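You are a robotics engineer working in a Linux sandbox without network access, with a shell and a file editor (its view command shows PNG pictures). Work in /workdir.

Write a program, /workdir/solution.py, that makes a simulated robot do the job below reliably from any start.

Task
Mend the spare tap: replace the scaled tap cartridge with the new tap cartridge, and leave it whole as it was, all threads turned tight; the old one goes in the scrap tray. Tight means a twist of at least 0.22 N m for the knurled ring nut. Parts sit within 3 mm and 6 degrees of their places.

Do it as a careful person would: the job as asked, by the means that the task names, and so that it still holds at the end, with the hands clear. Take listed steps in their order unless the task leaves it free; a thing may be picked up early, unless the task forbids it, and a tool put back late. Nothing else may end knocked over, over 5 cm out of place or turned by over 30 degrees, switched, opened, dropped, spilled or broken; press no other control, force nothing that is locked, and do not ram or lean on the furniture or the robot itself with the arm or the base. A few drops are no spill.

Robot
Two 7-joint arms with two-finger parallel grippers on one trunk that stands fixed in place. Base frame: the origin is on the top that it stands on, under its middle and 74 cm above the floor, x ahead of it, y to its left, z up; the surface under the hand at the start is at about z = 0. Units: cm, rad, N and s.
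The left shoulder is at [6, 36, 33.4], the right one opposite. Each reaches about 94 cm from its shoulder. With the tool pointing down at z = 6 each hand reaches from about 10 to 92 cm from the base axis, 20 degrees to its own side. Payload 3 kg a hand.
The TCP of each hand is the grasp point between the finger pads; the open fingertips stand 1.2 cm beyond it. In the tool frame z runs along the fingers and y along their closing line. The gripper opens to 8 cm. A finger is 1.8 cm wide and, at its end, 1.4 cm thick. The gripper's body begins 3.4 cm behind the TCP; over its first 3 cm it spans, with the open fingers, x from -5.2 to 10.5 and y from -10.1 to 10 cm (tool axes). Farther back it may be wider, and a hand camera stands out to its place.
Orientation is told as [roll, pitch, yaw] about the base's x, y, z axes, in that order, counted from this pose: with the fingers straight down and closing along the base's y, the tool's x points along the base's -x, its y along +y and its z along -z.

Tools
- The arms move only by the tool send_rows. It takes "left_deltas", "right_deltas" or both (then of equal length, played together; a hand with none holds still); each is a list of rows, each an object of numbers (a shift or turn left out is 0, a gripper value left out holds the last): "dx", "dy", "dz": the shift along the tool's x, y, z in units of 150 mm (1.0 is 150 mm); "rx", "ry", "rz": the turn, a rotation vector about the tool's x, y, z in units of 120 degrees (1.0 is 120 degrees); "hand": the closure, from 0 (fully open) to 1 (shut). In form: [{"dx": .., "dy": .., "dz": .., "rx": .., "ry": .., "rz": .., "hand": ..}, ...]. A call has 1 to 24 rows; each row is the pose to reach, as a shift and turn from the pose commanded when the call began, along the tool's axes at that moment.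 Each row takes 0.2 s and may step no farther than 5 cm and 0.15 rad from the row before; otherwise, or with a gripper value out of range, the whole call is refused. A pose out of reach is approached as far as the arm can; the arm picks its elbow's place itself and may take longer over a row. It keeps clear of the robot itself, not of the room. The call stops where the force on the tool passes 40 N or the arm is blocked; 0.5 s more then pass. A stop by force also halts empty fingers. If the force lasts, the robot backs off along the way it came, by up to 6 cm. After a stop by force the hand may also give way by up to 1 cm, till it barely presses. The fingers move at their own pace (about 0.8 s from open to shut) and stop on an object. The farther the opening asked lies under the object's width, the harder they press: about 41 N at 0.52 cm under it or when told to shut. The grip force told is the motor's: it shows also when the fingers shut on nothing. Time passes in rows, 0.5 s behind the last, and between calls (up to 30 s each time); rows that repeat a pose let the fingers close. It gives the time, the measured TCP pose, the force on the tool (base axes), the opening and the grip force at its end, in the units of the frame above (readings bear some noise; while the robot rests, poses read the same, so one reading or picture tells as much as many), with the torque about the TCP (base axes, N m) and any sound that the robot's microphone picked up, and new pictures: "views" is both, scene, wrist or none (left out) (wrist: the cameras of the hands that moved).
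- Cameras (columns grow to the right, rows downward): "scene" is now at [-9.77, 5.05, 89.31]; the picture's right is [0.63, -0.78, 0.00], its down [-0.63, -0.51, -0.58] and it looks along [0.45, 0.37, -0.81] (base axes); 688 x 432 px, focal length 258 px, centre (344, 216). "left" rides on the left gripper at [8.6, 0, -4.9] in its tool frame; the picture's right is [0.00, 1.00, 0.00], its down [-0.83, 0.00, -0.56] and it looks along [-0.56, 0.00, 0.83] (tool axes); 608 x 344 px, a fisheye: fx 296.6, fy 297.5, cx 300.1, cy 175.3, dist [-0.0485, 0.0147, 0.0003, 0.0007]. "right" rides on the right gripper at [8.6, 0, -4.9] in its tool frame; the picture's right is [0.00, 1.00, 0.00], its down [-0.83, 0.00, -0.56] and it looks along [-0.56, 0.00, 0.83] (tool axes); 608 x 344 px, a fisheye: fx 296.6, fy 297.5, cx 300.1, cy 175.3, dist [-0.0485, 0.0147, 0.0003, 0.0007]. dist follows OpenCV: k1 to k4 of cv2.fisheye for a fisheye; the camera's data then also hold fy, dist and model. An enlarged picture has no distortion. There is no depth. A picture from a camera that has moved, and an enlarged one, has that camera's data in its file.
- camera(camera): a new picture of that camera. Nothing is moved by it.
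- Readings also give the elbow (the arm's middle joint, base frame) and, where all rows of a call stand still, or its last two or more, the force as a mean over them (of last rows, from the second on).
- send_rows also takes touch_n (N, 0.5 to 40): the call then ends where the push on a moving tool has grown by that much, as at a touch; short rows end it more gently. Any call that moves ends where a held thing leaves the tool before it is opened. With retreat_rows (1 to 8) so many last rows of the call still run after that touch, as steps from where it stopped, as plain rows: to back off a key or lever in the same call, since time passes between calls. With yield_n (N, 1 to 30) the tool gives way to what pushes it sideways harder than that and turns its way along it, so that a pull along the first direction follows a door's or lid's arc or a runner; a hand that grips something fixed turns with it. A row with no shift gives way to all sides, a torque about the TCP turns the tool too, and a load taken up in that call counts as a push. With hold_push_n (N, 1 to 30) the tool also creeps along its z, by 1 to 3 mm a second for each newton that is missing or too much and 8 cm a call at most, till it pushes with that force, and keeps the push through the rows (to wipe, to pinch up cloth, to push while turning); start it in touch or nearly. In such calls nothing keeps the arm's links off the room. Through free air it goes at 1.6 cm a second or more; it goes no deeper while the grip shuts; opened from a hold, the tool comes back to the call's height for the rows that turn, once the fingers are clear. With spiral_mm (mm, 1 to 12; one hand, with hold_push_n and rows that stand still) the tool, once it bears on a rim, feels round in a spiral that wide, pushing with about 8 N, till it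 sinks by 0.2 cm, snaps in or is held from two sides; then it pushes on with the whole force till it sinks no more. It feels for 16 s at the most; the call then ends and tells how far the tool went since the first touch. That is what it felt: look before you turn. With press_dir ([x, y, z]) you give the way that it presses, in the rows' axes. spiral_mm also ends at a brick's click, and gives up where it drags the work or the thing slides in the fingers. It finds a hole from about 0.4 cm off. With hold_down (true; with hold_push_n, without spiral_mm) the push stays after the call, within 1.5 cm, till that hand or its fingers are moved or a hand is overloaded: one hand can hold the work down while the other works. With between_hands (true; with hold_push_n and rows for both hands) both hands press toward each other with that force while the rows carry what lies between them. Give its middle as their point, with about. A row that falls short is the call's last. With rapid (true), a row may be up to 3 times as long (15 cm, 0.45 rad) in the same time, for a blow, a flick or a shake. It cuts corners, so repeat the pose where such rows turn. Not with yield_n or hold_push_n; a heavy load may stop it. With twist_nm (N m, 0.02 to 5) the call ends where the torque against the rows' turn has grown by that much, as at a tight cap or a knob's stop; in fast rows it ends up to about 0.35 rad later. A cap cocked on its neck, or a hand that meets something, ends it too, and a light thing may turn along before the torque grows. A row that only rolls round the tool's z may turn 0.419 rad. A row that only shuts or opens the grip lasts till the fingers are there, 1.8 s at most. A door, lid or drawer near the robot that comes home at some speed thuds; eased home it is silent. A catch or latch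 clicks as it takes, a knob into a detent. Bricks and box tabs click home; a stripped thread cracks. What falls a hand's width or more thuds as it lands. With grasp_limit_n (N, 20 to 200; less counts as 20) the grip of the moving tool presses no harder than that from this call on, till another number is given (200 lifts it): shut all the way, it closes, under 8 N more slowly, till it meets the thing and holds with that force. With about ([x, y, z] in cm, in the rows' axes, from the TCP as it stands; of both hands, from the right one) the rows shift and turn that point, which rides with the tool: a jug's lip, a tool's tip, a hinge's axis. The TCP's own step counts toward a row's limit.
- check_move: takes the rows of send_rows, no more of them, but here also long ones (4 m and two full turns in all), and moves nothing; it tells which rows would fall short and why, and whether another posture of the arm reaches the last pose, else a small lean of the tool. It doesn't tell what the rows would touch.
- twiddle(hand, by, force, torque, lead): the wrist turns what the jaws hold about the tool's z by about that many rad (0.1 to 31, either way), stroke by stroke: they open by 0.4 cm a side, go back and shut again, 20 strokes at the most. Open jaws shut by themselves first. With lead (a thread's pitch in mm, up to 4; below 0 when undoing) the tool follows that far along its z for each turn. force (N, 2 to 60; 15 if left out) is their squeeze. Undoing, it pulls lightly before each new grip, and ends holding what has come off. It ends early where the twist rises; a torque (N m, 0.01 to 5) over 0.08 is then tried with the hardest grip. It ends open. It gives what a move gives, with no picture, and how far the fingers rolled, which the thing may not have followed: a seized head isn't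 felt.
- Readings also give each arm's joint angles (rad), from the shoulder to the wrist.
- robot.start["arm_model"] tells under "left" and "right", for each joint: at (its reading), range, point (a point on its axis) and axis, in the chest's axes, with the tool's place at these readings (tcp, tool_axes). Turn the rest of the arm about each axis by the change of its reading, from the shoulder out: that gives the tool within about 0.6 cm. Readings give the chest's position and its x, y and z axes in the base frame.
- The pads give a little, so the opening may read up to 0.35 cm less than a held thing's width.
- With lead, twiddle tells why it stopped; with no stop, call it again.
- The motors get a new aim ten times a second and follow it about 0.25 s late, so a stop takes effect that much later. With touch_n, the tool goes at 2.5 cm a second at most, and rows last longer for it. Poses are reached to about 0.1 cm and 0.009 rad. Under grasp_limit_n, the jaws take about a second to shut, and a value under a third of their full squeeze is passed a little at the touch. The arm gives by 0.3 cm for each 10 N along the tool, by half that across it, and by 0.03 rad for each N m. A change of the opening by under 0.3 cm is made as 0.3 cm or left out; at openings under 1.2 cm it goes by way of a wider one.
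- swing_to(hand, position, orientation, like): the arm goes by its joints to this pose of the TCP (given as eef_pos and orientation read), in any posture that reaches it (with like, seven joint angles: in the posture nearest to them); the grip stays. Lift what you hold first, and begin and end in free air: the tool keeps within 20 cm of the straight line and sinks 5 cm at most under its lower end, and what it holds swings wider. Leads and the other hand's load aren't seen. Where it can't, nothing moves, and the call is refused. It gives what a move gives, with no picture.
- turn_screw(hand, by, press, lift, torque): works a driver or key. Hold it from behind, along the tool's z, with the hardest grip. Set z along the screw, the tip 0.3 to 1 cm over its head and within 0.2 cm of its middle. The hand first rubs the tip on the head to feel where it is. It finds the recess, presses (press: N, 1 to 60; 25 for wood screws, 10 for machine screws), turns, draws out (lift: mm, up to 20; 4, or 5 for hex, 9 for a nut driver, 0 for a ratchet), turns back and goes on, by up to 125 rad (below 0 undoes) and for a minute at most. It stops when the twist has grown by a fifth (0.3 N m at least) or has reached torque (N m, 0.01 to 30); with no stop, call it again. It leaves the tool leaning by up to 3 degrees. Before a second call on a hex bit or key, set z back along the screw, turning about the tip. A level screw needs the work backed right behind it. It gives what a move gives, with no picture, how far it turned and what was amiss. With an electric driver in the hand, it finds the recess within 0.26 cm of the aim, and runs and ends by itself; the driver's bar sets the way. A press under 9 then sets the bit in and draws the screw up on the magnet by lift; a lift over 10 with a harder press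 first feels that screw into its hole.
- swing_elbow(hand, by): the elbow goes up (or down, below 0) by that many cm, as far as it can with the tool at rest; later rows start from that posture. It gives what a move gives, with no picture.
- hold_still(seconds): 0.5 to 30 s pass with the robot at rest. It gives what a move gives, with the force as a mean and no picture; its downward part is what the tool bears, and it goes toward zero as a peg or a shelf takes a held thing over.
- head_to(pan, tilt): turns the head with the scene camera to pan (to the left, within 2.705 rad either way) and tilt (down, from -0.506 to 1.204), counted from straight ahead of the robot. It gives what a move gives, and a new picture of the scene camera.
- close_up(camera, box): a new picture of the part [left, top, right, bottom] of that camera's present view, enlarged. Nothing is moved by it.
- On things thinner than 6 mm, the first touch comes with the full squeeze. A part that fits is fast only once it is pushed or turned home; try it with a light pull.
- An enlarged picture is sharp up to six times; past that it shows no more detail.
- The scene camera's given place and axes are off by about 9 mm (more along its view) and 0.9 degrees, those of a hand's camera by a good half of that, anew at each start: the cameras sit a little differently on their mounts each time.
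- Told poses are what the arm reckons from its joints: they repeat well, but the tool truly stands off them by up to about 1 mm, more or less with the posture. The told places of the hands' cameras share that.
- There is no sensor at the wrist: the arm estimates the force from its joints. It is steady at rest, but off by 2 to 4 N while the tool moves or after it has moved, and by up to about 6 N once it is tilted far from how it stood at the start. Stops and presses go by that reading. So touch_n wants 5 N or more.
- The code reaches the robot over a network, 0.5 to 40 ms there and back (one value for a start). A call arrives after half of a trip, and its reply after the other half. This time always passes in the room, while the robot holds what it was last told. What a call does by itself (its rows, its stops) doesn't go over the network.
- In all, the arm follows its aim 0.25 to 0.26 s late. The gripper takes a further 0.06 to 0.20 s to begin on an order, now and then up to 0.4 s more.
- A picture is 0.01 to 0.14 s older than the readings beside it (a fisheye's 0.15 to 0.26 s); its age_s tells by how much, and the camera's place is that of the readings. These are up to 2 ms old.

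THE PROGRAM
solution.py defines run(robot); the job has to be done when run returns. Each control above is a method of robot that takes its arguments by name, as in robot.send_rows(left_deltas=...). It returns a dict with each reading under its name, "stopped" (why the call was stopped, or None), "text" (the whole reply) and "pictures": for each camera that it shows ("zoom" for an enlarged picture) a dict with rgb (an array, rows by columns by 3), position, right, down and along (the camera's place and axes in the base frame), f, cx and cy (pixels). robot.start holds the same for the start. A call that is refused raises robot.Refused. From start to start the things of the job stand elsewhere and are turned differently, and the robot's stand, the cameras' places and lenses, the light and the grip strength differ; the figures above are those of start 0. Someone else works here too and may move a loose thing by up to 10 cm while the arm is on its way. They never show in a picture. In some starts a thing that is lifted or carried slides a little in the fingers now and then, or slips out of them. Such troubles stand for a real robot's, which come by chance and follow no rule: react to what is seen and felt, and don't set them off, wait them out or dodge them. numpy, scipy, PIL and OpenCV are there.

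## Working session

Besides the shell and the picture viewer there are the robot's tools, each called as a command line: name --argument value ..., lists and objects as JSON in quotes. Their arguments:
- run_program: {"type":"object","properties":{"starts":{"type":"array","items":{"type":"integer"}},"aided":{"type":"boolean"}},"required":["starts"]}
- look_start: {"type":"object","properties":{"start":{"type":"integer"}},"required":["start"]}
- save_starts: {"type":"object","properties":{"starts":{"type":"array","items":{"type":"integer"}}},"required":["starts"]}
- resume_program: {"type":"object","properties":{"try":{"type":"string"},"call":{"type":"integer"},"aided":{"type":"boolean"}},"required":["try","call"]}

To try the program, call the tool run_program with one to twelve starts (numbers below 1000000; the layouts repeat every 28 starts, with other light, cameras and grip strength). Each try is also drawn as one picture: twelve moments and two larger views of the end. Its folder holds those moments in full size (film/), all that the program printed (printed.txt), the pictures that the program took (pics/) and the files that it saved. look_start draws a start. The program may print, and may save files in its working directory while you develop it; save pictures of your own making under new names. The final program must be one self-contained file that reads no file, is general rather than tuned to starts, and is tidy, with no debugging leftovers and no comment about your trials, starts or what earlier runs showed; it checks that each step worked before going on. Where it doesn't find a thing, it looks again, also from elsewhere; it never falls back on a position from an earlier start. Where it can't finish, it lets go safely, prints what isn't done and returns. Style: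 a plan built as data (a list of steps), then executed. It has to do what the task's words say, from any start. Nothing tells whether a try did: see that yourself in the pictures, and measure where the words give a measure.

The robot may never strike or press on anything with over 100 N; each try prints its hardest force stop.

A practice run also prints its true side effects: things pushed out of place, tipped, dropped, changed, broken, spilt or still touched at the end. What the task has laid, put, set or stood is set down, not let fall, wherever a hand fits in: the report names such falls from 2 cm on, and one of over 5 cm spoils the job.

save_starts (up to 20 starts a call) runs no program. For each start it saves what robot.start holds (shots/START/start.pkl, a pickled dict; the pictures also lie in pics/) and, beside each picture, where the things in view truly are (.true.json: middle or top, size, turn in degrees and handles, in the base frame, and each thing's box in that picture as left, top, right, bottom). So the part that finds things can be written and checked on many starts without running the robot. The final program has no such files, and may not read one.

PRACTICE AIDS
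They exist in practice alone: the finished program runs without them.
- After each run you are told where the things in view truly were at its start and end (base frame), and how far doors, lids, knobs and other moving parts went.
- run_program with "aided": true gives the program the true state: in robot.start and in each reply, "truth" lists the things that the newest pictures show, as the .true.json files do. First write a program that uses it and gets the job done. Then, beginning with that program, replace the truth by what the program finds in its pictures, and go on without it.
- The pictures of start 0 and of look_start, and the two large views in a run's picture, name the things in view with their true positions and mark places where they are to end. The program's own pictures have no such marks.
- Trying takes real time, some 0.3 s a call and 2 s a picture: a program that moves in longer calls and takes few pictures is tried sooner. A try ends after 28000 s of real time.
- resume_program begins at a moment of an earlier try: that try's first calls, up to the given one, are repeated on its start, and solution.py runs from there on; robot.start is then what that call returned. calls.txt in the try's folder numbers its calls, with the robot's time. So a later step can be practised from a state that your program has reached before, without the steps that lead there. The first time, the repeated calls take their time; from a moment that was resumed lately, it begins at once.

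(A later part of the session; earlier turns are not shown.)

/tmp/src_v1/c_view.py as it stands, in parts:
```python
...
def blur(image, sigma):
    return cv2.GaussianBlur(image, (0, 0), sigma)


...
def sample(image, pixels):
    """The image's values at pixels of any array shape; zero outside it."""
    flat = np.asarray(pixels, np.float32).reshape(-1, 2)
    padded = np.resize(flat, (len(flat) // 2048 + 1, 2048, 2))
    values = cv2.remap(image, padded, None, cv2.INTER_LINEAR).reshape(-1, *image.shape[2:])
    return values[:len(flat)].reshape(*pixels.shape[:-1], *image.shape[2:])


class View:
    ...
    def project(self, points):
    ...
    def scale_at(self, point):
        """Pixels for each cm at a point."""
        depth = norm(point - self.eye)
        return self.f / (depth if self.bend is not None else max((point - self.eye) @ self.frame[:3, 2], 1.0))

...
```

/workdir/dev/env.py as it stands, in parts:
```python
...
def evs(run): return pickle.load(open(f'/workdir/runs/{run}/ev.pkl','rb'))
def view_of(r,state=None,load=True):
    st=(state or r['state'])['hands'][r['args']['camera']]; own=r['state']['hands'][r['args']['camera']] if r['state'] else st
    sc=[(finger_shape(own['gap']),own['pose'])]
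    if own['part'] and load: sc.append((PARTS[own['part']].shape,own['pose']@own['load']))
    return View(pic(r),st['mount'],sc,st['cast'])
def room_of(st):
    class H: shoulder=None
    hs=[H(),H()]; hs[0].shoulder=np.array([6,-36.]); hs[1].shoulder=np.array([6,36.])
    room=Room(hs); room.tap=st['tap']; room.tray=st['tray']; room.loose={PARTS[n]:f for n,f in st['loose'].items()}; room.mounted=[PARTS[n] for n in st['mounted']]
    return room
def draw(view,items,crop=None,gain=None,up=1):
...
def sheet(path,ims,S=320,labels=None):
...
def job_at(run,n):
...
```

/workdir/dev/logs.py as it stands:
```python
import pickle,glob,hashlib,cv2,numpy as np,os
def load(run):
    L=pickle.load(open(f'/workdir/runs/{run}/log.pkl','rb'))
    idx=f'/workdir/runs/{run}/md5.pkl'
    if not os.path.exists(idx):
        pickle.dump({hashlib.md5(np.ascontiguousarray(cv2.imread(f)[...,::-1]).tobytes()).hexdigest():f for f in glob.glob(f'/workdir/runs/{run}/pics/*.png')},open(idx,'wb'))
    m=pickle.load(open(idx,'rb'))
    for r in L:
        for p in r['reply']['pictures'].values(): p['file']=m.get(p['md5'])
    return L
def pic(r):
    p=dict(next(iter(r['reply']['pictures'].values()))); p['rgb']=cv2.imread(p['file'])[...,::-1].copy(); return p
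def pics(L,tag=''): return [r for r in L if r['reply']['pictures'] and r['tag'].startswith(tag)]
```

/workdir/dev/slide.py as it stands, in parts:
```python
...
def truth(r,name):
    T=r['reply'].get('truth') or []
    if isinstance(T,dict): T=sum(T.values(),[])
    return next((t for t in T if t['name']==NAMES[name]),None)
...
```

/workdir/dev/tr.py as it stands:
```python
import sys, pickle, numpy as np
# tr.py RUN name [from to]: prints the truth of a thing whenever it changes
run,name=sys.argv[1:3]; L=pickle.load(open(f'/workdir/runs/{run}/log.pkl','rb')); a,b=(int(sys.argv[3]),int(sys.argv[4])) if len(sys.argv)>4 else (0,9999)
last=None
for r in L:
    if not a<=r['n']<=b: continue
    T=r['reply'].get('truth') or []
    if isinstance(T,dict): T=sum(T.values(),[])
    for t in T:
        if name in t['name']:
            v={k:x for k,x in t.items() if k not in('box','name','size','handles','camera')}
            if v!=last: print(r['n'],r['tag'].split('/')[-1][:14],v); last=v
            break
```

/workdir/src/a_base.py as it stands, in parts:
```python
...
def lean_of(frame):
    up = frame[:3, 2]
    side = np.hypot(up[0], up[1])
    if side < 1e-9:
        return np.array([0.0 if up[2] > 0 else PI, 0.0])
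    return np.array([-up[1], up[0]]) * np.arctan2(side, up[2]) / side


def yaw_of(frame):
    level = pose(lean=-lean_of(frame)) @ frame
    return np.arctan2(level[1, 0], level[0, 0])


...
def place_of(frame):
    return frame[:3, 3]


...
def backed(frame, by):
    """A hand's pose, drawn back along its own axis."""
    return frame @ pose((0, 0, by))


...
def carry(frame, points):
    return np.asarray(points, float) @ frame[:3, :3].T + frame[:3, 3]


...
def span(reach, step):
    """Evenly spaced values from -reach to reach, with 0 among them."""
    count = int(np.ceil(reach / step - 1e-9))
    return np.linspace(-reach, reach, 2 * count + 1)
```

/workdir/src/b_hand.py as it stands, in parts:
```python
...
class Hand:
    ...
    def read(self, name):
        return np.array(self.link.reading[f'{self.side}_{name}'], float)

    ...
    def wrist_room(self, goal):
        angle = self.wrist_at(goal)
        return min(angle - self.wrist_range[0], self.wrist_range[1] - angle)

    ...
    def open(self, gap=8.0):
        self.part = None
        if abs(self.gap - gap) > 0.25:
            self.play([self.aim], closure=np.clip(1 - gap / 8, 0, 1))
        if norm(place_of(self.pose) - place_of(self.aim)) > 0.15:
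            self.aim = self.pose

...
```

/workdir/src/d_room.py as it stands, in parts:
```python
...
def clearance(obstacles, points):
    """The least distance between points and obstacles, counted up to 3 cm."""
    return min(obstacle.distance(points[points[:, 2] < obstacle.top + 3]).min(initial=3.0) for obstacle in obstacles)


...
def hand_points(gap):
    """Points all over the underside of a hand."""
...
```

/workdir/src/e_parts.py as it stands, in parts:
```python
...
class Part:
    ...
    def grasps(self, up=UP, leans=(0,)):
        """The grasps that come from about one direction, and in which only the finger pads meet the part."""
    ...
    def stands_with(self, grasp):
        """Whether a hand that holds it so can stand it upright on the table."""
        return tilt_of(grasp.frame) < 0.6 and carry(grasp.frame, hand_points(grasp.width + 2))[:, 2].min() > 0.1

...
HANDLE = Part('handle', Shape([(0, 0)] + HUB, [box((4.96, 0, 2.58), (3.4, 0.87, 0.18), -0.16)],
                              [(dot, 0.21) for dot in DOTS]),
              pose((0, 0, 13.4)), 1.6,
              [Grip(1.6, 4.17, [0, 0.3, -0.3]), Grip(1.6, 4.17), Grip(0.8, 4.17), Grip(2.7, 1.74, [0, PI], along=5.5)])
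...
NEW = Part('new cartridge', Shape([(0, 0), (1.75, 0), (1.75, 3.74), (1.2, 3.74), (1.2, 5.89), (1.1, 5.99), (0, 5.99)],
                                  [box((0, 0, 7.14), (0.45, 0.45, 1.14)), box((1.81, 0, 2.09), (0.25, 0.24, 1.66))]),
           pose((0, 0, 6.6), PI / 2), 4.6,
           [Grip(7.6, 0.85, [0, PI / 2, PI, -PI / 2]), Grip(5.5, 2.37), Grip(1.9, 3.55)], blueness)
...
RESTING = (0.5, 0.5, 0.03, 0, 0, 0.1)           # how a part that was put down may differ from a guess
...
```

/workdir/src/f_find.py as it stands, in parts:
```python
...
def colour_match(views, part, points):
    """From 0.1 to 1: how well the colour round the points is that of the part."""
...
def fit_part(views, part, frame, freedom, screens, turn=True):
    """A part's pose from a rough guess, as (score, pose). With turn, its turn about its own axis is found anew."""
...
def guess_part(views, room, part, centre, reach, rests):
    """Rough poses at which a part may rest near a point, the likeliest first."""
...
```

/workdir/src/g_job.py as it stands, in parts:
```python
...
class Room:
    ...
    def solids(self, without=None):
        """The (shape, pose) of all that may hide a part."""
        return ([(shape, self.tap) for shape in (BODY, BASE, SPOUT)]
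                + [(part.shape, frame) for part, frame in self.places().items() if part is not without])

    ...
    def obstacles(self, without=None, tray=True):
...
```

View /tmp/a.png

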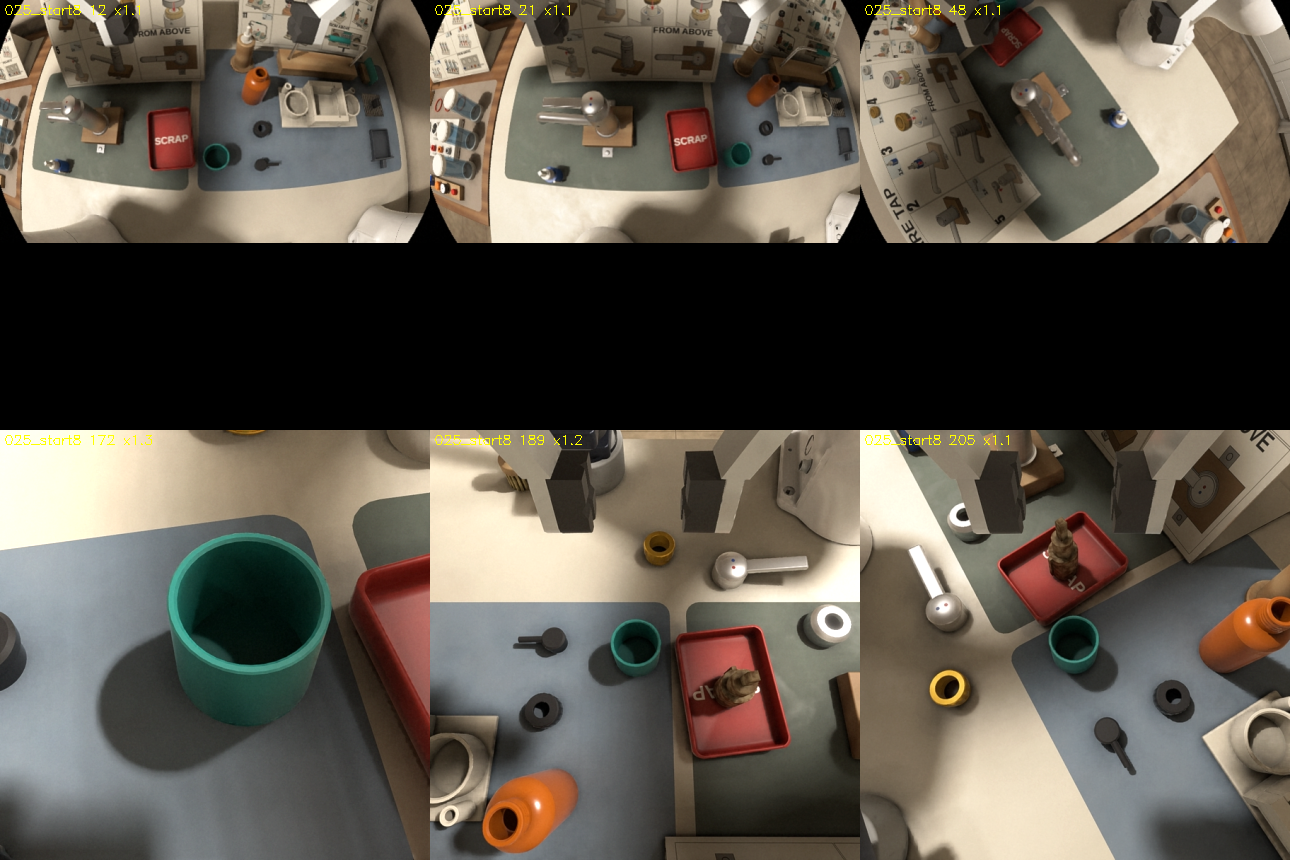

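```bash
cd /workdir && python3 dev/err.py 025_start15 176 216 150 | cut -c1-220; python3 - <<'E'
exec(open('dev/env.py').read())
ns=[]
for e in evs('025_start11'):
    if e['name'].startswith('sight_part') and e['n']>200: print(e['n'],e['name'],e['path'].split('/')[-2],e['fits'],None if e['res'] is None else place_of(e['res']))
E
```

```text
177 sight_part close l  
178 choose_gras check l3  every row is in reach
179 travel send_ l4  [44.02,46.74,12.52] [-0.0,0.5,0.3] F[-1.9,-0.7,2.9] g8.01 q7 -0.01 
181 sight_part close l  
182 pick send_ l1  [44.02,46.74,12.52] [-0.0,0.5,0.3] F[-1.7,-0.7,3.1] g3.99 q7 -0.01 
183 pick send_ l1  [43.98,46.88,12.66] [0.01,0.5,0.32] F[-1.2,-0.6,1.9] g3.99 q7 0.01 
184 pick send_ l7 touch=9 [40.79,45.8,6.46] [0.0,0.5,0.31] F[-0.4,1.1,1.7] g3.99 q7 -0.01 
186 sight_part close l  
187 pick send_ l4 touch=9 [40.37,45.69,5.54] [0.0,0.5,0.31] F[-0.3,1.5,1.1] g3.99 q7 -0.01 
188 pick send_ l1 grasp=200 [40.4,45.68,5.63] [-0.0,0.5,0.31] F[-0.6,1.2,3.4] g2.28 q7 -0.02 
189 pick send_ l2 touch=20 [40.34,45.64,7.61] [-0.0,0.5,0.31] F[0.3,0.0,-1.5] g2.28 q7 -0.01 
191 sight_load close l  
192 choose_spot check l9  every row is in reach
193 travel send_ l24  [39.04,17.77,18.12] [0.22,0.09,-2.17] F[0.3,-0.5,-0.5] g2.28 q7 -1.56 
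194 travel send_ l11  [38.52,7.08,8.62] [0.01,0.5,-3.12] F[0.2,-1.2,0.8] g2.28 q7 -0.84 
196 sight_load close l  
197 set_down send_ l3 touch=8 [38.45,7.18,6.5] [0.01,0.46,-3.13] F[0.1,-2.0,1.9] g2.28 q7 -0.84 
198 set_down send_ l10 touch=6 [38.45,7.17,6.5] [0.01,0.46,-3.13] F[0.6,-2.2,2.4] g2.28 q7 -0.84 stopped in row 3 (left hand): touch;  got
199 set_down send_ l11 touch=6 [38.44,7.17,6.49] [0.01,0.46,-3.13] F[0.7,-2.4,2.7] g2.28 q7 -0.84 stopped in row 3 (left hand): touch;  got
202 come_free send_ l7 touch=25 [35.72,7.14,11.8] [0.01,0.46,-3.13] F[2.4,-1.4,-0.6] g2.28 q7 -1.01 
204 sight_load close l  
205 choose_spot check l4  every row is in reach
206 travel send_ l10  [38.52,7.26,9.0] [0.01,0.47,2.11] F[-0.4,-0.7,1.3] g2.25 q7 -1.43 
208 sight_load close l  
209 set_down send_ l2 touch=8 [38.53,7.16,7.3] [0.01,0.47,2.11] F[0.1,0.2,1.6] g2.25 q7 -1.43 
210 set_down send_ l10 touch=6 [38.55,7.12,6.83] [0.01,0.47,2.11] F[0.8,0.7,2.0] g2.25 q7 -1.44 stopped in row 6 (left hand): touch;  got
211 set_down send_ l1  [38.54,7.12,6.83] [0.01,0.47,2.11] F[0.8,0.8,1.8] g4.23 q7 -1.44 
212 set_down send_ l4  [36.7,10.31,14.01] [0.0,0.47,2.11] F[1.7,0.0,0.4] g4.23 q7 -1.33 
214 sight_part close l  
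215 travel swing r hand=left by=15 left hand out of reach, approached as far as the arm can: row 1
216 travel send_ l24  [34.91,25.16,23.42] [0.31,0.15,-3.04] F[1.0,-2.0,0.5] g4.23 q7 0.01 left hand out of reach, approached as far as the arm can: row 10 (row 10: joint 5, 6 at its end (1 is at the shoulder); short by 2
204 sight_part:right:new cartridge pick:right:new cartridge [0.4, 0.43, 0.16, 0.13, 0.43] [17.61  1.42 -0.04]
224 sight_part:right:ring nut locate:right:ring nut [0.45, 0.04, 0.45] [40.23  6.11 -0.  ]
229 sight_part:right:ring nut pick:right:ring nut [0.05, 0.08, 0.07, 0.04] None
236 sight_part:right:ring nut locate:right:ring nut [0.04, 0.04, 0.04, 0.02] None
254 sight_part:right:ring nut locate:right:ring nut [0.49, 0.05, 0.04, 0.49] [42.52 11.95 -0.01]
258 sight_part:right:ring nut pick:right:ring nut [0.3, 0.09, 0.04, 0.3] [42.59 11.94 -0.01]
307 sight_part:right:dome cover locate:right:dome cover [0.52, 0.52] [17.58  7.42 -0.03]
313 sight_part:right:dome cover pick:right:dome cover [0.28, 0.05, 0.28] [17.58  7.46 -0.04]
334 sight_part:right:handle locate:right:handle [0.14, 0.36, 0.36] [16.27 17.27  0.01]
339 sight_part:right:handle pick:right:handle [0.29, 0.32, 0.18] [16.72 16.57  0.  ]
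346 sight_part:right:handle locate:right:handle [0.19, 0.37, 0.37] [16.29 17.21  0.01]
350 sight_part:right:handle pick:right:handle [0.26, 0.3, 0.17] [16.7  16.56  0.01]
357 sight_part:right:handle locate:right:handle [0.18, 0.37, 0.37] [16.3  17.18  0.01]
362 sight_part:right:handle pick:right:handle [0.27, 0.31, 0.17] [16.72 16.55  0.01]
369 sight_part:right:handle locate:right:handle [0.18, 0.35, 0.36] [16.29 17.21  0.02]
374 sight_part:right:handle pick:right:handle [0.25, 0.3, 0.19] [16.72 16.54  0.01]
381 sight_part:right:handle locate:right:handle [0.18, 0.37, 0.37] [16.27 17.22  0.02]
386 sight_part:right:handle pick:right:handle [0.29, 0.32, 0.2] [16.73 16.56  0.02]
393 sight_part:right:handle locate:right:handle [0.18, 0.24, 0.27] [16.29 17.35  0.02]
398 sight_part:right:handle pick:right:handle [0.26, 0.26, 0.17] [16.71 16.52  0.01]
```

```bash
cd /workdir && python3 dev/tr.py 025_start11 handle 325 350; python3 - <<'E'
exec(open('dev/env.py').read())
run='025_start11'; L=load(run); ims=[]
ev={e['n']:e for e in evs(run) if e['name'].startswith('sight_part')}
for n in (334,339,346,350):
    v=view_of(L[n-1]); ims.append(draw(v,[(HANDLE.shape,ev[n]['res'])]))
    print(n,place_of(ev[n]['res']),np.degrees(yaw_of(ev[n]['res'])),place_of(L[n-1]['state']['hands']['right']['pose']))
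sheet('/tmp/a.png',ims,640)
E
```

```text
325 insert:right {'centre': [15.1, 19.1, 1.7], 'yaw': -57.0, 'tilt': 0, 'foot_top_z': [0.0, 3.4]}
334 [16.27 17.27  0.01] 122.5015895256867 [16.34 17.43  8.67]
339 [16.72 16.57  0.  ] 122.49183404546703 [16.25 17.27  2.6 ]
346 [16.29 17.21  0.01] 122.4336090467161 [16.23 17.19  9.65]
350 [16.7  16.56  0.01] 122.48083141904624 [16.31 17.18  2.6 ]
```

View /tmp/a.png

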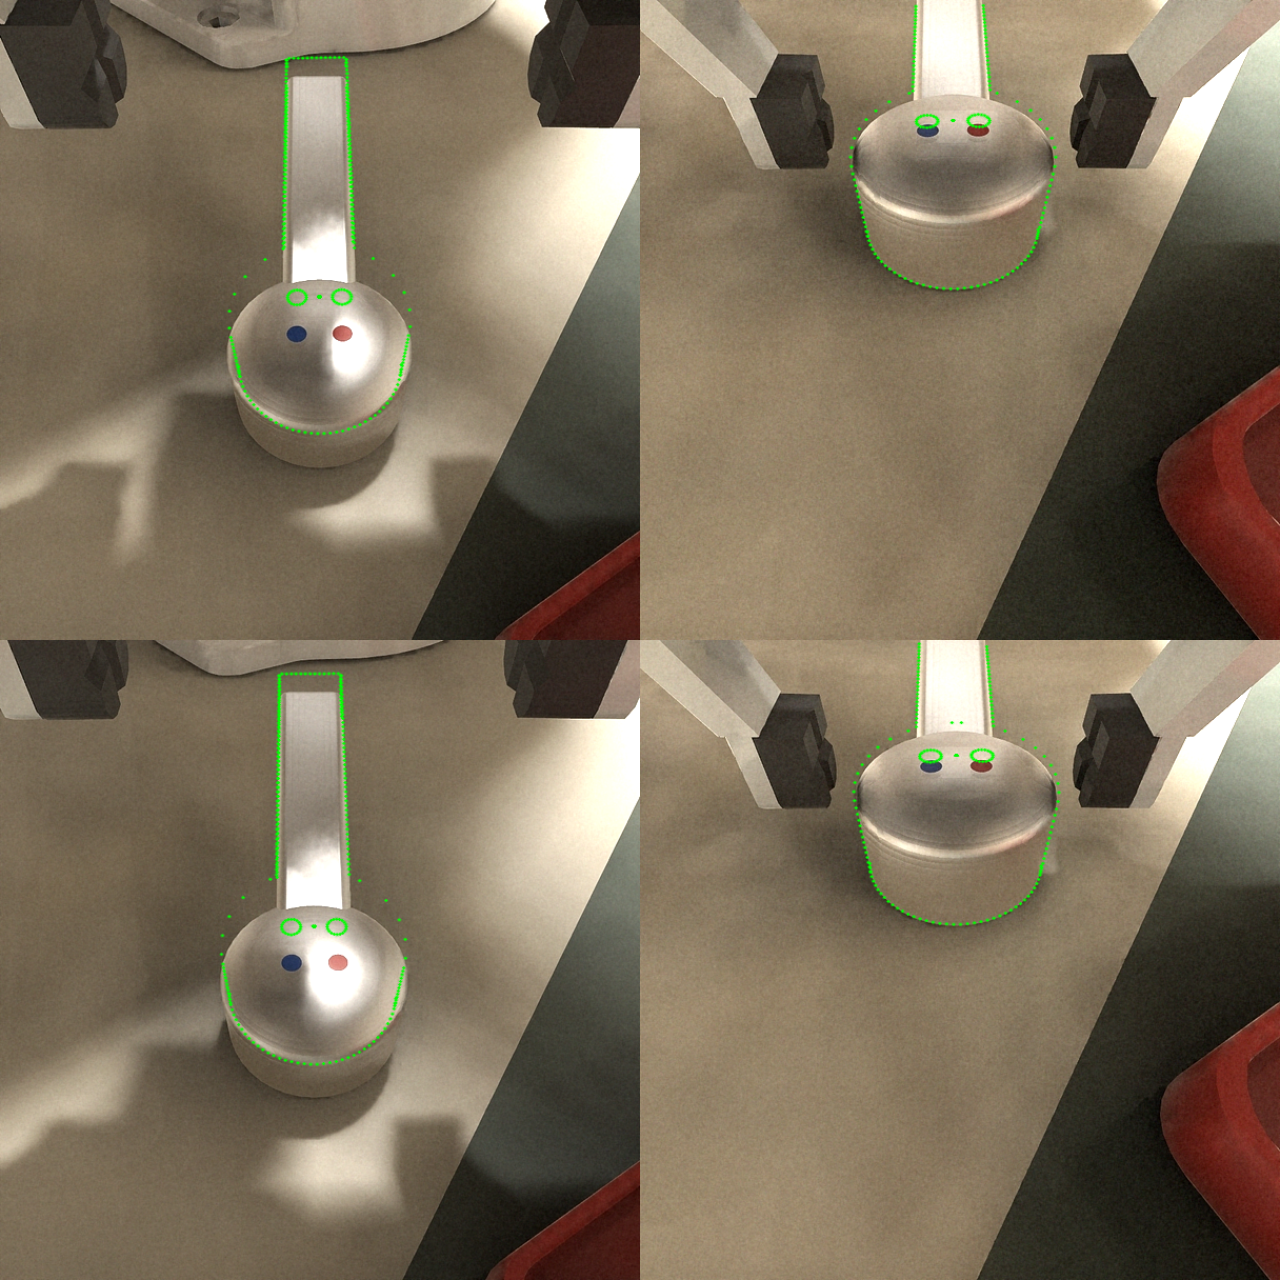

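```bash
cd /workdir && python3 - <<'E'
exec(open('dev/env.py').read())
st=pickle.load(open('shots/0/start.pkl','rb'))
for s in('left','right'): print(s,np.array(st['arm_model'][s]['range']).T)
for run,a,b in [('025_start15',168,222),('025_start6',194,202),('025_start5',160,215)]:
    L=load(run); print(run)
    for r in L[a:b]:
        rp=r['reply']
        if r['name'] in('swing_to','swing_elbow') or ('left_deltas' in r['args'] and r['name']=='send_rows' and 'travel' in r['tag']):
            print(r['n'],r['name'],rp['left_eef_pos'],rp['left_orientation'],np.array(rp['left_joint angles']),rp['left_elbow'], [l for l in rp['text'].split('\n') if 'elbow' in l and not l.startswith(('left_','right_'))])
E
```

```text
left [[-2.86 -1.73 -2.86  0.1  -2.86 -0.58 -3.65]
 [ 2.86  1.73  2.86  3.04  2.86  3.12  2.08]]
right [[-2.86 -1.73 -2.86  0.1  -2.86 -0.58 -3.65]
 [ 2.86  1.73  2.86  3.04  2.86  3.12  2.08]]
025_start15
170 swing_elbow [30.12, 66.03, 50.0] [0.002, -0.005, -0.004] [-0.38 -0.59 -0.37  2.17 -0.2   1.53 -0.69] [-5.6, 34.61, 63.92] []
171 send_rows [35.47, 35.39, 23.82] [0.0, 0.304, -1.047] [ 0.09 -0.56  0.06  2.85 -0.24  1.05 -0.77] [-3.8, 36.4, 64.49] []
175 send_rows [42.33, 45.73, 15.32] [-0.004, 0.25, -0.038] [-0.17 -0.06 -0.07  2.63 -0.1   0.81 -0.2 ] [12.18, 37.72, 65.4] []
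179 send_rows [44.02, 46.74, 12.52] [-0.003, 0.499, 0.298] [-0.18  0.19 -0.1   2.38  0.03  1.07 -0.01] [19.7, 39.3, 62.9] []
193 send_rows [39.04, 17.77, 18.12] [0.218, 0.091, -2.17] [ 0.37 -0.29  0.15  2.93 -0.1   0.28 -1.56] [4.28, 35.29, 66.01] []
194 send_rows [38.52, 7.08, 8.62] [0.012, 0.503, -3.124] [-0.07  0.27  0.74  2.59 -1.75  0.47 -0.84] [20.69, 31.4, 62.21] []
206 send_rows [38.52, 7.26, 9.0] [0.009, 0.471, 2.109] [-0.3   0.45  0.76  2.44 -2.4   0.   -1.43] [25.91, 36.3, 59.28] []
215 swing_elbow [36.72, 10.29, 13.99] [0.007, 0.471, 2.11] [-0.58  0.24  1.    2.53 -2.45 -0.13 -1.33] [19.82, 36.71, 62.98] []
216 send_rows [34.91, 25.16, 23.42] [0.314, 0.148, -3.038] [-2.45  0.24  2.59  2.58 -2.88 -0.57  0.01] [8.11, 39.81, 65.8] []
220 send_rows [34.86, 25.31, 23.6] [0.323, 0.153, -3.021] [-2.46  0.26  2.6   2.58 -2.88 -0.56  0.02] [7.69, 40.09, 65.79] []
025_start6
196 swing_elbow [30.1, 65.99, 50.05] [-0.002, 0.0, -0.004] [-0.38 -0.59 -0.38  2.16 -0.21  1.54 -0.69] [-5.59, 34.69, 63.91] []
197 send_rows [35.43, 25.47, 23.75] [0.0, 0.3, -1.573] [ 0.31 -0.53  0.17  2.84 -0.22  0.98 -0.98] [-3.11, 37.5, 64.7] []
025_start5
170 swing_elbow [29.95, 65.92, 50.06] [0.002, -0.003, -0.003] [-0.37 -0.6  -0.38  2.17 -0.21  1.54 -0.68] [-5.79, 34.71, 63.8] []
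171 send_rows [35.4, 35.52, 23.71] [-0.003, 0.305, -1.051] [ 0.1  -0.56  0.05  2.85 -0.25  1.05 -0.77] [-3.71, 36.6, 64.62] []
175 send_rows [32.51, 51.57, 15.67] [-0.005, 0.0, -1.099] [-0.14 -0.41 -0.5   3.   -0.38  0.55 -1.38] [-0.49, 39.0, 65.3] []
189 send_rows [38.42, 6.99, 10.83] [0.006, 0.009, -1.573] [ 0.59  0.13  0.14  2.61 -0.07  0.41 -0.79] [15.48, 28.31, 63.69] []
198 send_rows [29.98, 65.95, 49.99] [-0.005, -0.002, -0.003] [-0.26 -0.62 -0.45  2.16 -0.25  1.55 -0.64] [-6.91, 36.19, 63.4] []
199 swing_to [29.96, 65.91, 50.01] [0.002, -0.002, 0.002] [ 0.35 -0.93 -0.76  2.13 -0.59  1.75 -0.28] [-12.4, 48.91, 57.08] []
```

```bash
cd /workdir && python3 - <<'E'
exec(open('dev/env.py').read())
job=job_at('025_start6',191)
def bend(h,goal):
    wrist = carry(goal, [0, 0, 20.7]) - [*h.shoulder, h.shoulder_height]
    level = wrist - goal[:3, 2] * (wrist @ goal[:3, 2])
    wrist=wrist - 8.8 * level / norm(level); d=norm(wrist)
    slope=np.arcsin(wrist[2]/d)-np.arccos(np.clip((d*d+39.3**2-32.7**2)/(2*d*39.3),-1,1))
    out=wrist[:2]/norm(wrist[:2])
    return d/71.5, slope-np.arctan2(-goal[2,2],-goal[:2,2]@out)
rows=[]
for run in ['025_start6','025_start15','025_start5']:
  for r in load(run):
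    if r['name']=='send_rows' and r['state']:
        s='left' if 'left_deltas' in r['args'] else 'right'; h=job.left if s=='left' else job.right
        q=r['reply'][s+'_joint angles']; rows.append([*bend(h,r['state']['hands'][s]['pose']),q[3],q[4],q[5],s=='left'])
rows=np.array(rows); ok=np.abs(rows[:,3])<0.4
print('q6-bend',np.percentile(rows[ok,4]-rows[ok,1],[0,5,50,95,100]))
print(rows[rows[:,5]>0][::4])
room=job.room; part=NEW; frame=room.loose[NEW]; obstacles=room.obstacles(NEW)
for hand in job.hands:
  print(hand.side)
  out=[]
  for grasp in part.grasps(frame[2,:3],span(0.75,0.25)):
    goal,points=frame@grasp.frame,hand_points(grasp.width+1.6)
    space=min(clearance(obstacles,carry(backed(goal,by),points)) for by in (0,2,4))
    if space>-0.3: out.append([goal[2,3],yaw_of(goal),*lean_of(goal),space,hand.wrist_room(goal),*bend(hand,goal),part.stands_with(grasp)])
  print(np.array(out)[:30])
E
```

```text
q6-bend [-0.23 -0.21 -0.2  -0.17 -0.16]
[[ 0.59  1.63  2.35 -0.04  1.42  1.  ]
 [ 0.58  1.55  2.38 -0.03  1.35  1.  ]
 [ 0.58  1.27  2.38  0.03  1.07  1.  ]
 [ 0.53  1.05  2.5   0.06  0.85  1.  ]
 [ 0.43 -0.05  2.56 -1.79  0.49  1.  ]
 [ 0.4  -0.17  2.44 -2.4   0.    1.  ]
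 [ 0.33 -0.04  2.53 -2.45 -0.13  1.  ]
 [ 0.26  0.78  2.59 -2.88 -0.57  1.  ]
 [ 0.25  0.79  2.6  -2.88 -0.57  1.  ]
 [ 0.54  1.61  2.49 -0.02  1.4   1.  ]
 [ 0.31  0.71  3.   -0.39  0.54  1.  ]
 [ 0.31  0.44  3.   -0.27  0.24  1.  ]
 [ 0.49  0.52  2.6  -0.12  0.32  1.  ]]
right
[[ 7.6  -2.58 -0.13  0.21 -0.19  1.2   1.    1.64  1.  ]
 [ 7.6  -2.58  0.    0.   -0.2   1.24  0.95  1.18  1.  ]
 [ 7.6  -1.01 -0.21 -0.13  0.23 -0.27  0.99  1.53  1.  ]
 [ 7.6  -1.01  0.    0.    0.1  -0.22  0.95  1.18  1.  ]
 [ 7.6  -1.01  0.21  0.13 -0.3  -0.17  0.91  0.9   1.  ]
 [ 7.6   0.56  0.    0.   -0.2   1.35  0.95  1.18  1.  ]
 [ 7.6   0.56 -0.13  0.21 -0.3   1.39  1.    1.64  1.  ]
 [ 7.6   2.13  0.    0.   -0.    2.81  0.95  1.18  1.  ]
 [ 7.6   2.13 -0.21 -0.13  0.23  2.86  0.99  1.53  1.  ]
 [ 5.5  -0.49 -0.23 -0.44  0.02  0.17  0.98  1.4   1.  ]
 [ 5.5   0.04  0.03 -0.75  0.19  0.64  0.91  0.79  0.  ]
 [ 5.5   0.04  0.02 -0.5   0.97  0.7   0.91  0.89  1.  ]
 [ 5.5   0.04  0.01 -0.25 -0.07  0.76  0.93  1.    1.  ]
 [ 5.5   2.65 -0.23 -0.44  0.02  2.41  0.98  1.4   1.  ]
 [ 5.5  -3.11  0.01 -0.25 -0.07  1.82  0.93  1.    1.  ]
 [ 5.5  -3.11  0.02 -0.5   0.97  1.89  0.91  0.89  1.  ]
 [ 5.5  -3.11  0.03 -0.75  0.19  1.94  0.91  0.79  0.  ]]
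left
[[ 7.6  -2.58 -0.13  0.21 -0.19  1.57  0.29  0.63  1.  ]
 [ 7.6  -2.58  0.    0.   -0.2   1.66  0.23  0.3   1.  ]
 [ 7.6  -1.01 -0.21 -0.13  0.23  2.69  0.21  0.1   1.  ]
 [ 7.6  -1.01  0.    0.    0.1   2.49  0.23  0.3   1.  ]
 [ 7.6  -1.01  0.21  0.13 -0.3   2.33  0.27  0.53  1.  ]
 [ 7.6   0.56  0.    0.   -0.2   0.92  0.23  0.3   1.  ]
 [ 7.6   0.56 -0.13  0.21 -0.3   1.01  0.29  0.63  1.  ]
 [ 7.6   2.13  0.    0.   -0.    0.09  0.23  0.3   1.  ]
 [ 7.6   2.13 -0.21 -0.13  0.23 -0.1   0.21  0.1   1.  ]
 [ 5.5  -0.49 -0.23 -0.44  0.02  2.26  0.21 -0.72  1.  ]
 [ 5.5   0.04  0.03 -0.75  0.19  1.4   0.25 -0.57  0.  ]
 [ 5.5   0.04  0.02 -0.5   0.97  1.42  0.22 -0.99  1.  ]
 [ 5.5   0.04  0.01 -0.25 -0.07  1.43  0.21 -0.36  1.  ]
 [ 5.5   2.65 -0.23 -0.44  0.02  0.33  0.21 -0.72  1.  ]
 [ 5.5  -3.11  0.01 -0.25 -0.07  1.15  0.21 -0.36  1.  ]
 [ 5.5  -3.11  0.02 -0.5   0.97  1.16  0.22 -0.99  1.  ]
 [ 5.5  -3.11  0.03 -0.75  0.19  1.18  0.25 -0.57  0.  ]]
```

```bash
cd /workdir && cp -r src /tmp/src_v2 && cat > dev/t_new.py <<'E'
import sys,glob,os,time
exec(open('/workdir/dev/env.py').read())
from slide import truth
for d in sorted(sum([glob.glob(f'/workdir/runs/{p}*') for p in sys.argv[1:]],[])):
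    run=os.path.basename(d)
    if not os.path.exists(d+'/log.pkl'): continue
    L=load(run); ev=[e for e in evs(run) if e['name']=='survey' and not e['err']]
    if not ev: continue
    e=ev[-1]; st=e['state']; recs=[r for r in L[:e['n']] if r['name']=='camera' and 'overview' in r['tag']]
    views=[view_of(r,st) for r in recs]; views=[v for k in range(0,len(views),3) for v in views[k:k+3][::-1]]
    t=next(filter(None,(truth(r,'new cartridge') for r in L[:e['n']])),None)
    room=room_of(st); room.loose={}
    t0=time.time(); out=[]
    for g in guess_part(views[::2],room,NEW,place_of(room.tap),36,NEW.rests[:1]):
        s,f=fit_part(views[::2],NEW,g,RESTING,room.solids())
        good=norm(place_of(f)[:2]-t['centre'][:2])<0.8
        out.append(f"{'*' if good else ' '}{s:.2f} c{colour_match(views[::2],NEW,carry(f,[NEW.middle]))[0]:.2f} {place_of(f)[:2]}")
    print(run,t['centre'][:2],' | '.join(out),f'{time.time()-t0:.1f}s')
E
python3 dev/t_new.py 023 025
```

```text
023_start0 [24.6, 32.5] *0.24 c1.00 [24.66 32.36] |  0.17 c1.00 [28.29 -3.28] |  0.08 c1.00 [32.14 -1.06] 5.2s
023_start1 [24.5, 35.3] *0.25 c1.00 [24.45 35.61] |  0.14 c1.00 [28.04 -4.06] |  0.10 c1.00 [24.73 32.52] 5.2s
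023_start10 [23.1, 22.0] *0.25 c1.00 [23.09 21.94] |  0.13 c1.00 [23.53 18.76] |  0.15 c1.00 [28.3  -4.25] 6.8s
023_start14 [20.7, 28.7] *0.21 c1.00 [20.52 28.86] |  0.14 c1.00 [28.14 -4.2 ] |  0.09 c1.00 [31.34 -0.8 ] 5.0s
023_start16 [19.6, 29.4] *0.23 c1.00 [19.59 29.26] |  0.15 c1.00 [28.24 -4.25] |  0.09 c0.65 [20.23 25.93] 7.1s
023_start3 [41.3, 35.1] *0.29 c1.00 [41.33 34.91] |  0.16 c1.00 [28.49 -4.19] |  0.09 c0.72 [38.06 34.23] 5.6s
023_start4 [22.2, 26.4] *0.23 c1.00 [22.14 26.31] |  0.15 c1.00 [28.21 -4.09] |  0.09 c1.00 [31.45 -0.67] 5.1s
023_start6 [30.6, 36.1] *0.30 c1.00 [30.55 36.21] |  0.15 c1.00 [28.27 -4.14] |  0.05 c0.29 [33.34 34.03] 5.2s
023_start7 [42.6, 39.9] *0.24 c1.00 [42.73 39.91] |  0.15 c1.00 [28.34 -4.36] |  0.08 c1.00 [32.26 -1.  ] 5.0s
023_start9 [29.7, 37.4] *0.29 c1.00 [29.35 37.59] |  0.14 c1.00 [28.16 -4.2 ] |  0.10 c1.00 [31.37 -0.78] 5.0s
025_start1 [24.5, 35.3] *0.28 c1.00 [24.48 35.41] |  0.14 c1.00 [28.28 -4.03] |  0.09 c1.00 [31.41 -0.64] 4.9s
025_start11 [22.9, 28.0] *0.21 c1.00 [22.9 28.4] |  0.15 c1.00 [23.66 24.84] |  0.14 c1.00 [28.23 -4.35] 6.8s
025_start13 [40.1, 19.7] *0.28 c1.00 [39.93 19.74] |  0.15 c1.00 [22.89 -3.45] |  0.08 c1.00 [36.63 21.22] 5.4s
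025_start15 [40.2, 45.6]  0.18 c1.00 [28.38  5.86] | *0.26 c1.00 [40.29 45.73] |  0.13 c1.00 [28.75  3.03] 6.7s
025_start5 [32.5, 51.4] *0.25 c1.00 [32.57 51.66] |  0.17 c1.00 [28.28  7.95] |  0.13 c1.00 [29.17  3.2 ] 7.8s
025_start6 [30.6, 36.1] *0.25 c1.00 [30.53 36.2 ] |  0.14 c1.00 [28.19 -4.31] |  0.07 c1.00 [25.72 -0.88] 5.6s
025_start7 [42.6, 39.9] *0.23 c1.00 [42.79 40.16] |  0.15 c1.00 [28.23 -4.34] |  0.08 c1.00 [31.45 -0.95] 5.9s
025_start8 [23.8, 47.6]  0.19 c1.00 [28.49  5.92] | *0.19 c1.00 [23.51 47.96] |  0.15 c1.00 [29.35  3.22] 7.1s
```

```bash
cd /workdir && python3 - <<'E'
exec(open('dev/env.py').read())
from slide import truth
import glob,os
for d in sorted(glob.glob('runs/023*')+glob.glob('runs/025*')):
    run=os.path.basename(d); L=load(run); ev=[e for e in evs(run) if e['name']=='survey' and not e['err']]
    if not ev: continue
    e=ev[-1]; st=e['state']; recs=[r for r in L[:e['n']] if r['name']=='camera' and 'overview' in r['tag']]
    views=[view_of(r,st) for r in recs][::2]
    t=next(filter(None,(truth(r,'new cartridge') for r in L[:e['n']])),None)
    P=np.array([[*t['centre'][:2],3],place_of(st['tap'])+[-7,-28.5,3],place_of(st['tap'])+[-10,-48,0]])
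    out=''
    for f in (lambda t:t[...,2]-t[...,1], lambda t:t[...,2]-np.maximum(t[...,0],t[...,1])):
        found=[]
        for view in views:
            scale=view.scale_at(P[0]); near=cv2.dilate(blur(f(view.tints),max(0.1*scale,1)),np.ones((int(3*scale),)*2,np.uint8)); found.append(sample(near,view.project(P)))
        out+=f' {np.sort(found,0)[len(found)//2:].mean(0)}'
    print(run,out,views[0].cast-views[0].cast.mean())
E
```

```text
023_start0  [0.53 0.07 0.18] [0.53 0.07 0.18] [ 0.13  0.03 -0.16]
023_start1  [0.53 0.09 0.21] [0.53 0.09 0.21] [ 0.09  0.02 -0.12]
023_start10  [0.59 0.08 0.19] [0.59 0.08 0.19] [ 0.16  0.02 -0.18]
023_start14  [0.52 0.08 0.19] [0.52 0.08 0.19] [ 0.13  0.01 -0.14]
023_start16  [0.53 0.08 0.19] [0.53 0.08 0.19] [ 0.07  0.02 -0.09]
023_start3  [0.44 0.08 0.2 ] [0.44 0.08 0.2 ] [ 0.15  0.03 -0.18]
023_start4  [0.54 0.06 0.17] [0.54 0.06 0.17] [ 0.13  0.01 -0.14]
023_start6  [0.53 0.08 0.19] [0.53 0.08 0.19] [ 0.07  0.05 -0.11]
023_start7  [0.49 0.07 0.18] [0.49 0.07 0.18] [ 0.14  0.02 -0.15]
023_start9  [0.52 0.06 0.18] [0.52 0.06 0.18] [ 0.04  0.02 -0.06]
025_start1  [0.55 0.09 0.21] [0.55 0.09 0.21] [ 0.09  0.02 -0.12]
025_start11  [0.53 0.06 0.17] [0.53 0.06 0.17] [ 0.09  0.02 -0.1 ]
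025_start13  [0.57 0.07 0.19] [0.57 0.07 0.19] [ 0.07  0.05 -0.12]
025_start15  [0.47 0.04 0.16] [0.47 0.04 0.16] [ 0.    0.01 -0.02]
025_start5  [0.52 0.06 0.17] [0.52 0.06 0.17] [ 0.14  0.02 -0.17]
025_start6  [0.53 0.08 0.19] [0.53 0.08 0.19] [ 0.07  0.05 -0.11]
025_start7  [0.46 0.07 0.18] [0.46 0.07 0.18] [ 0.14  0.02 -0.15]
025_start8  [0.51 0.08 0.18] [0.51 0.08 0.18] [ 0.1   0.03 -0.12]
```

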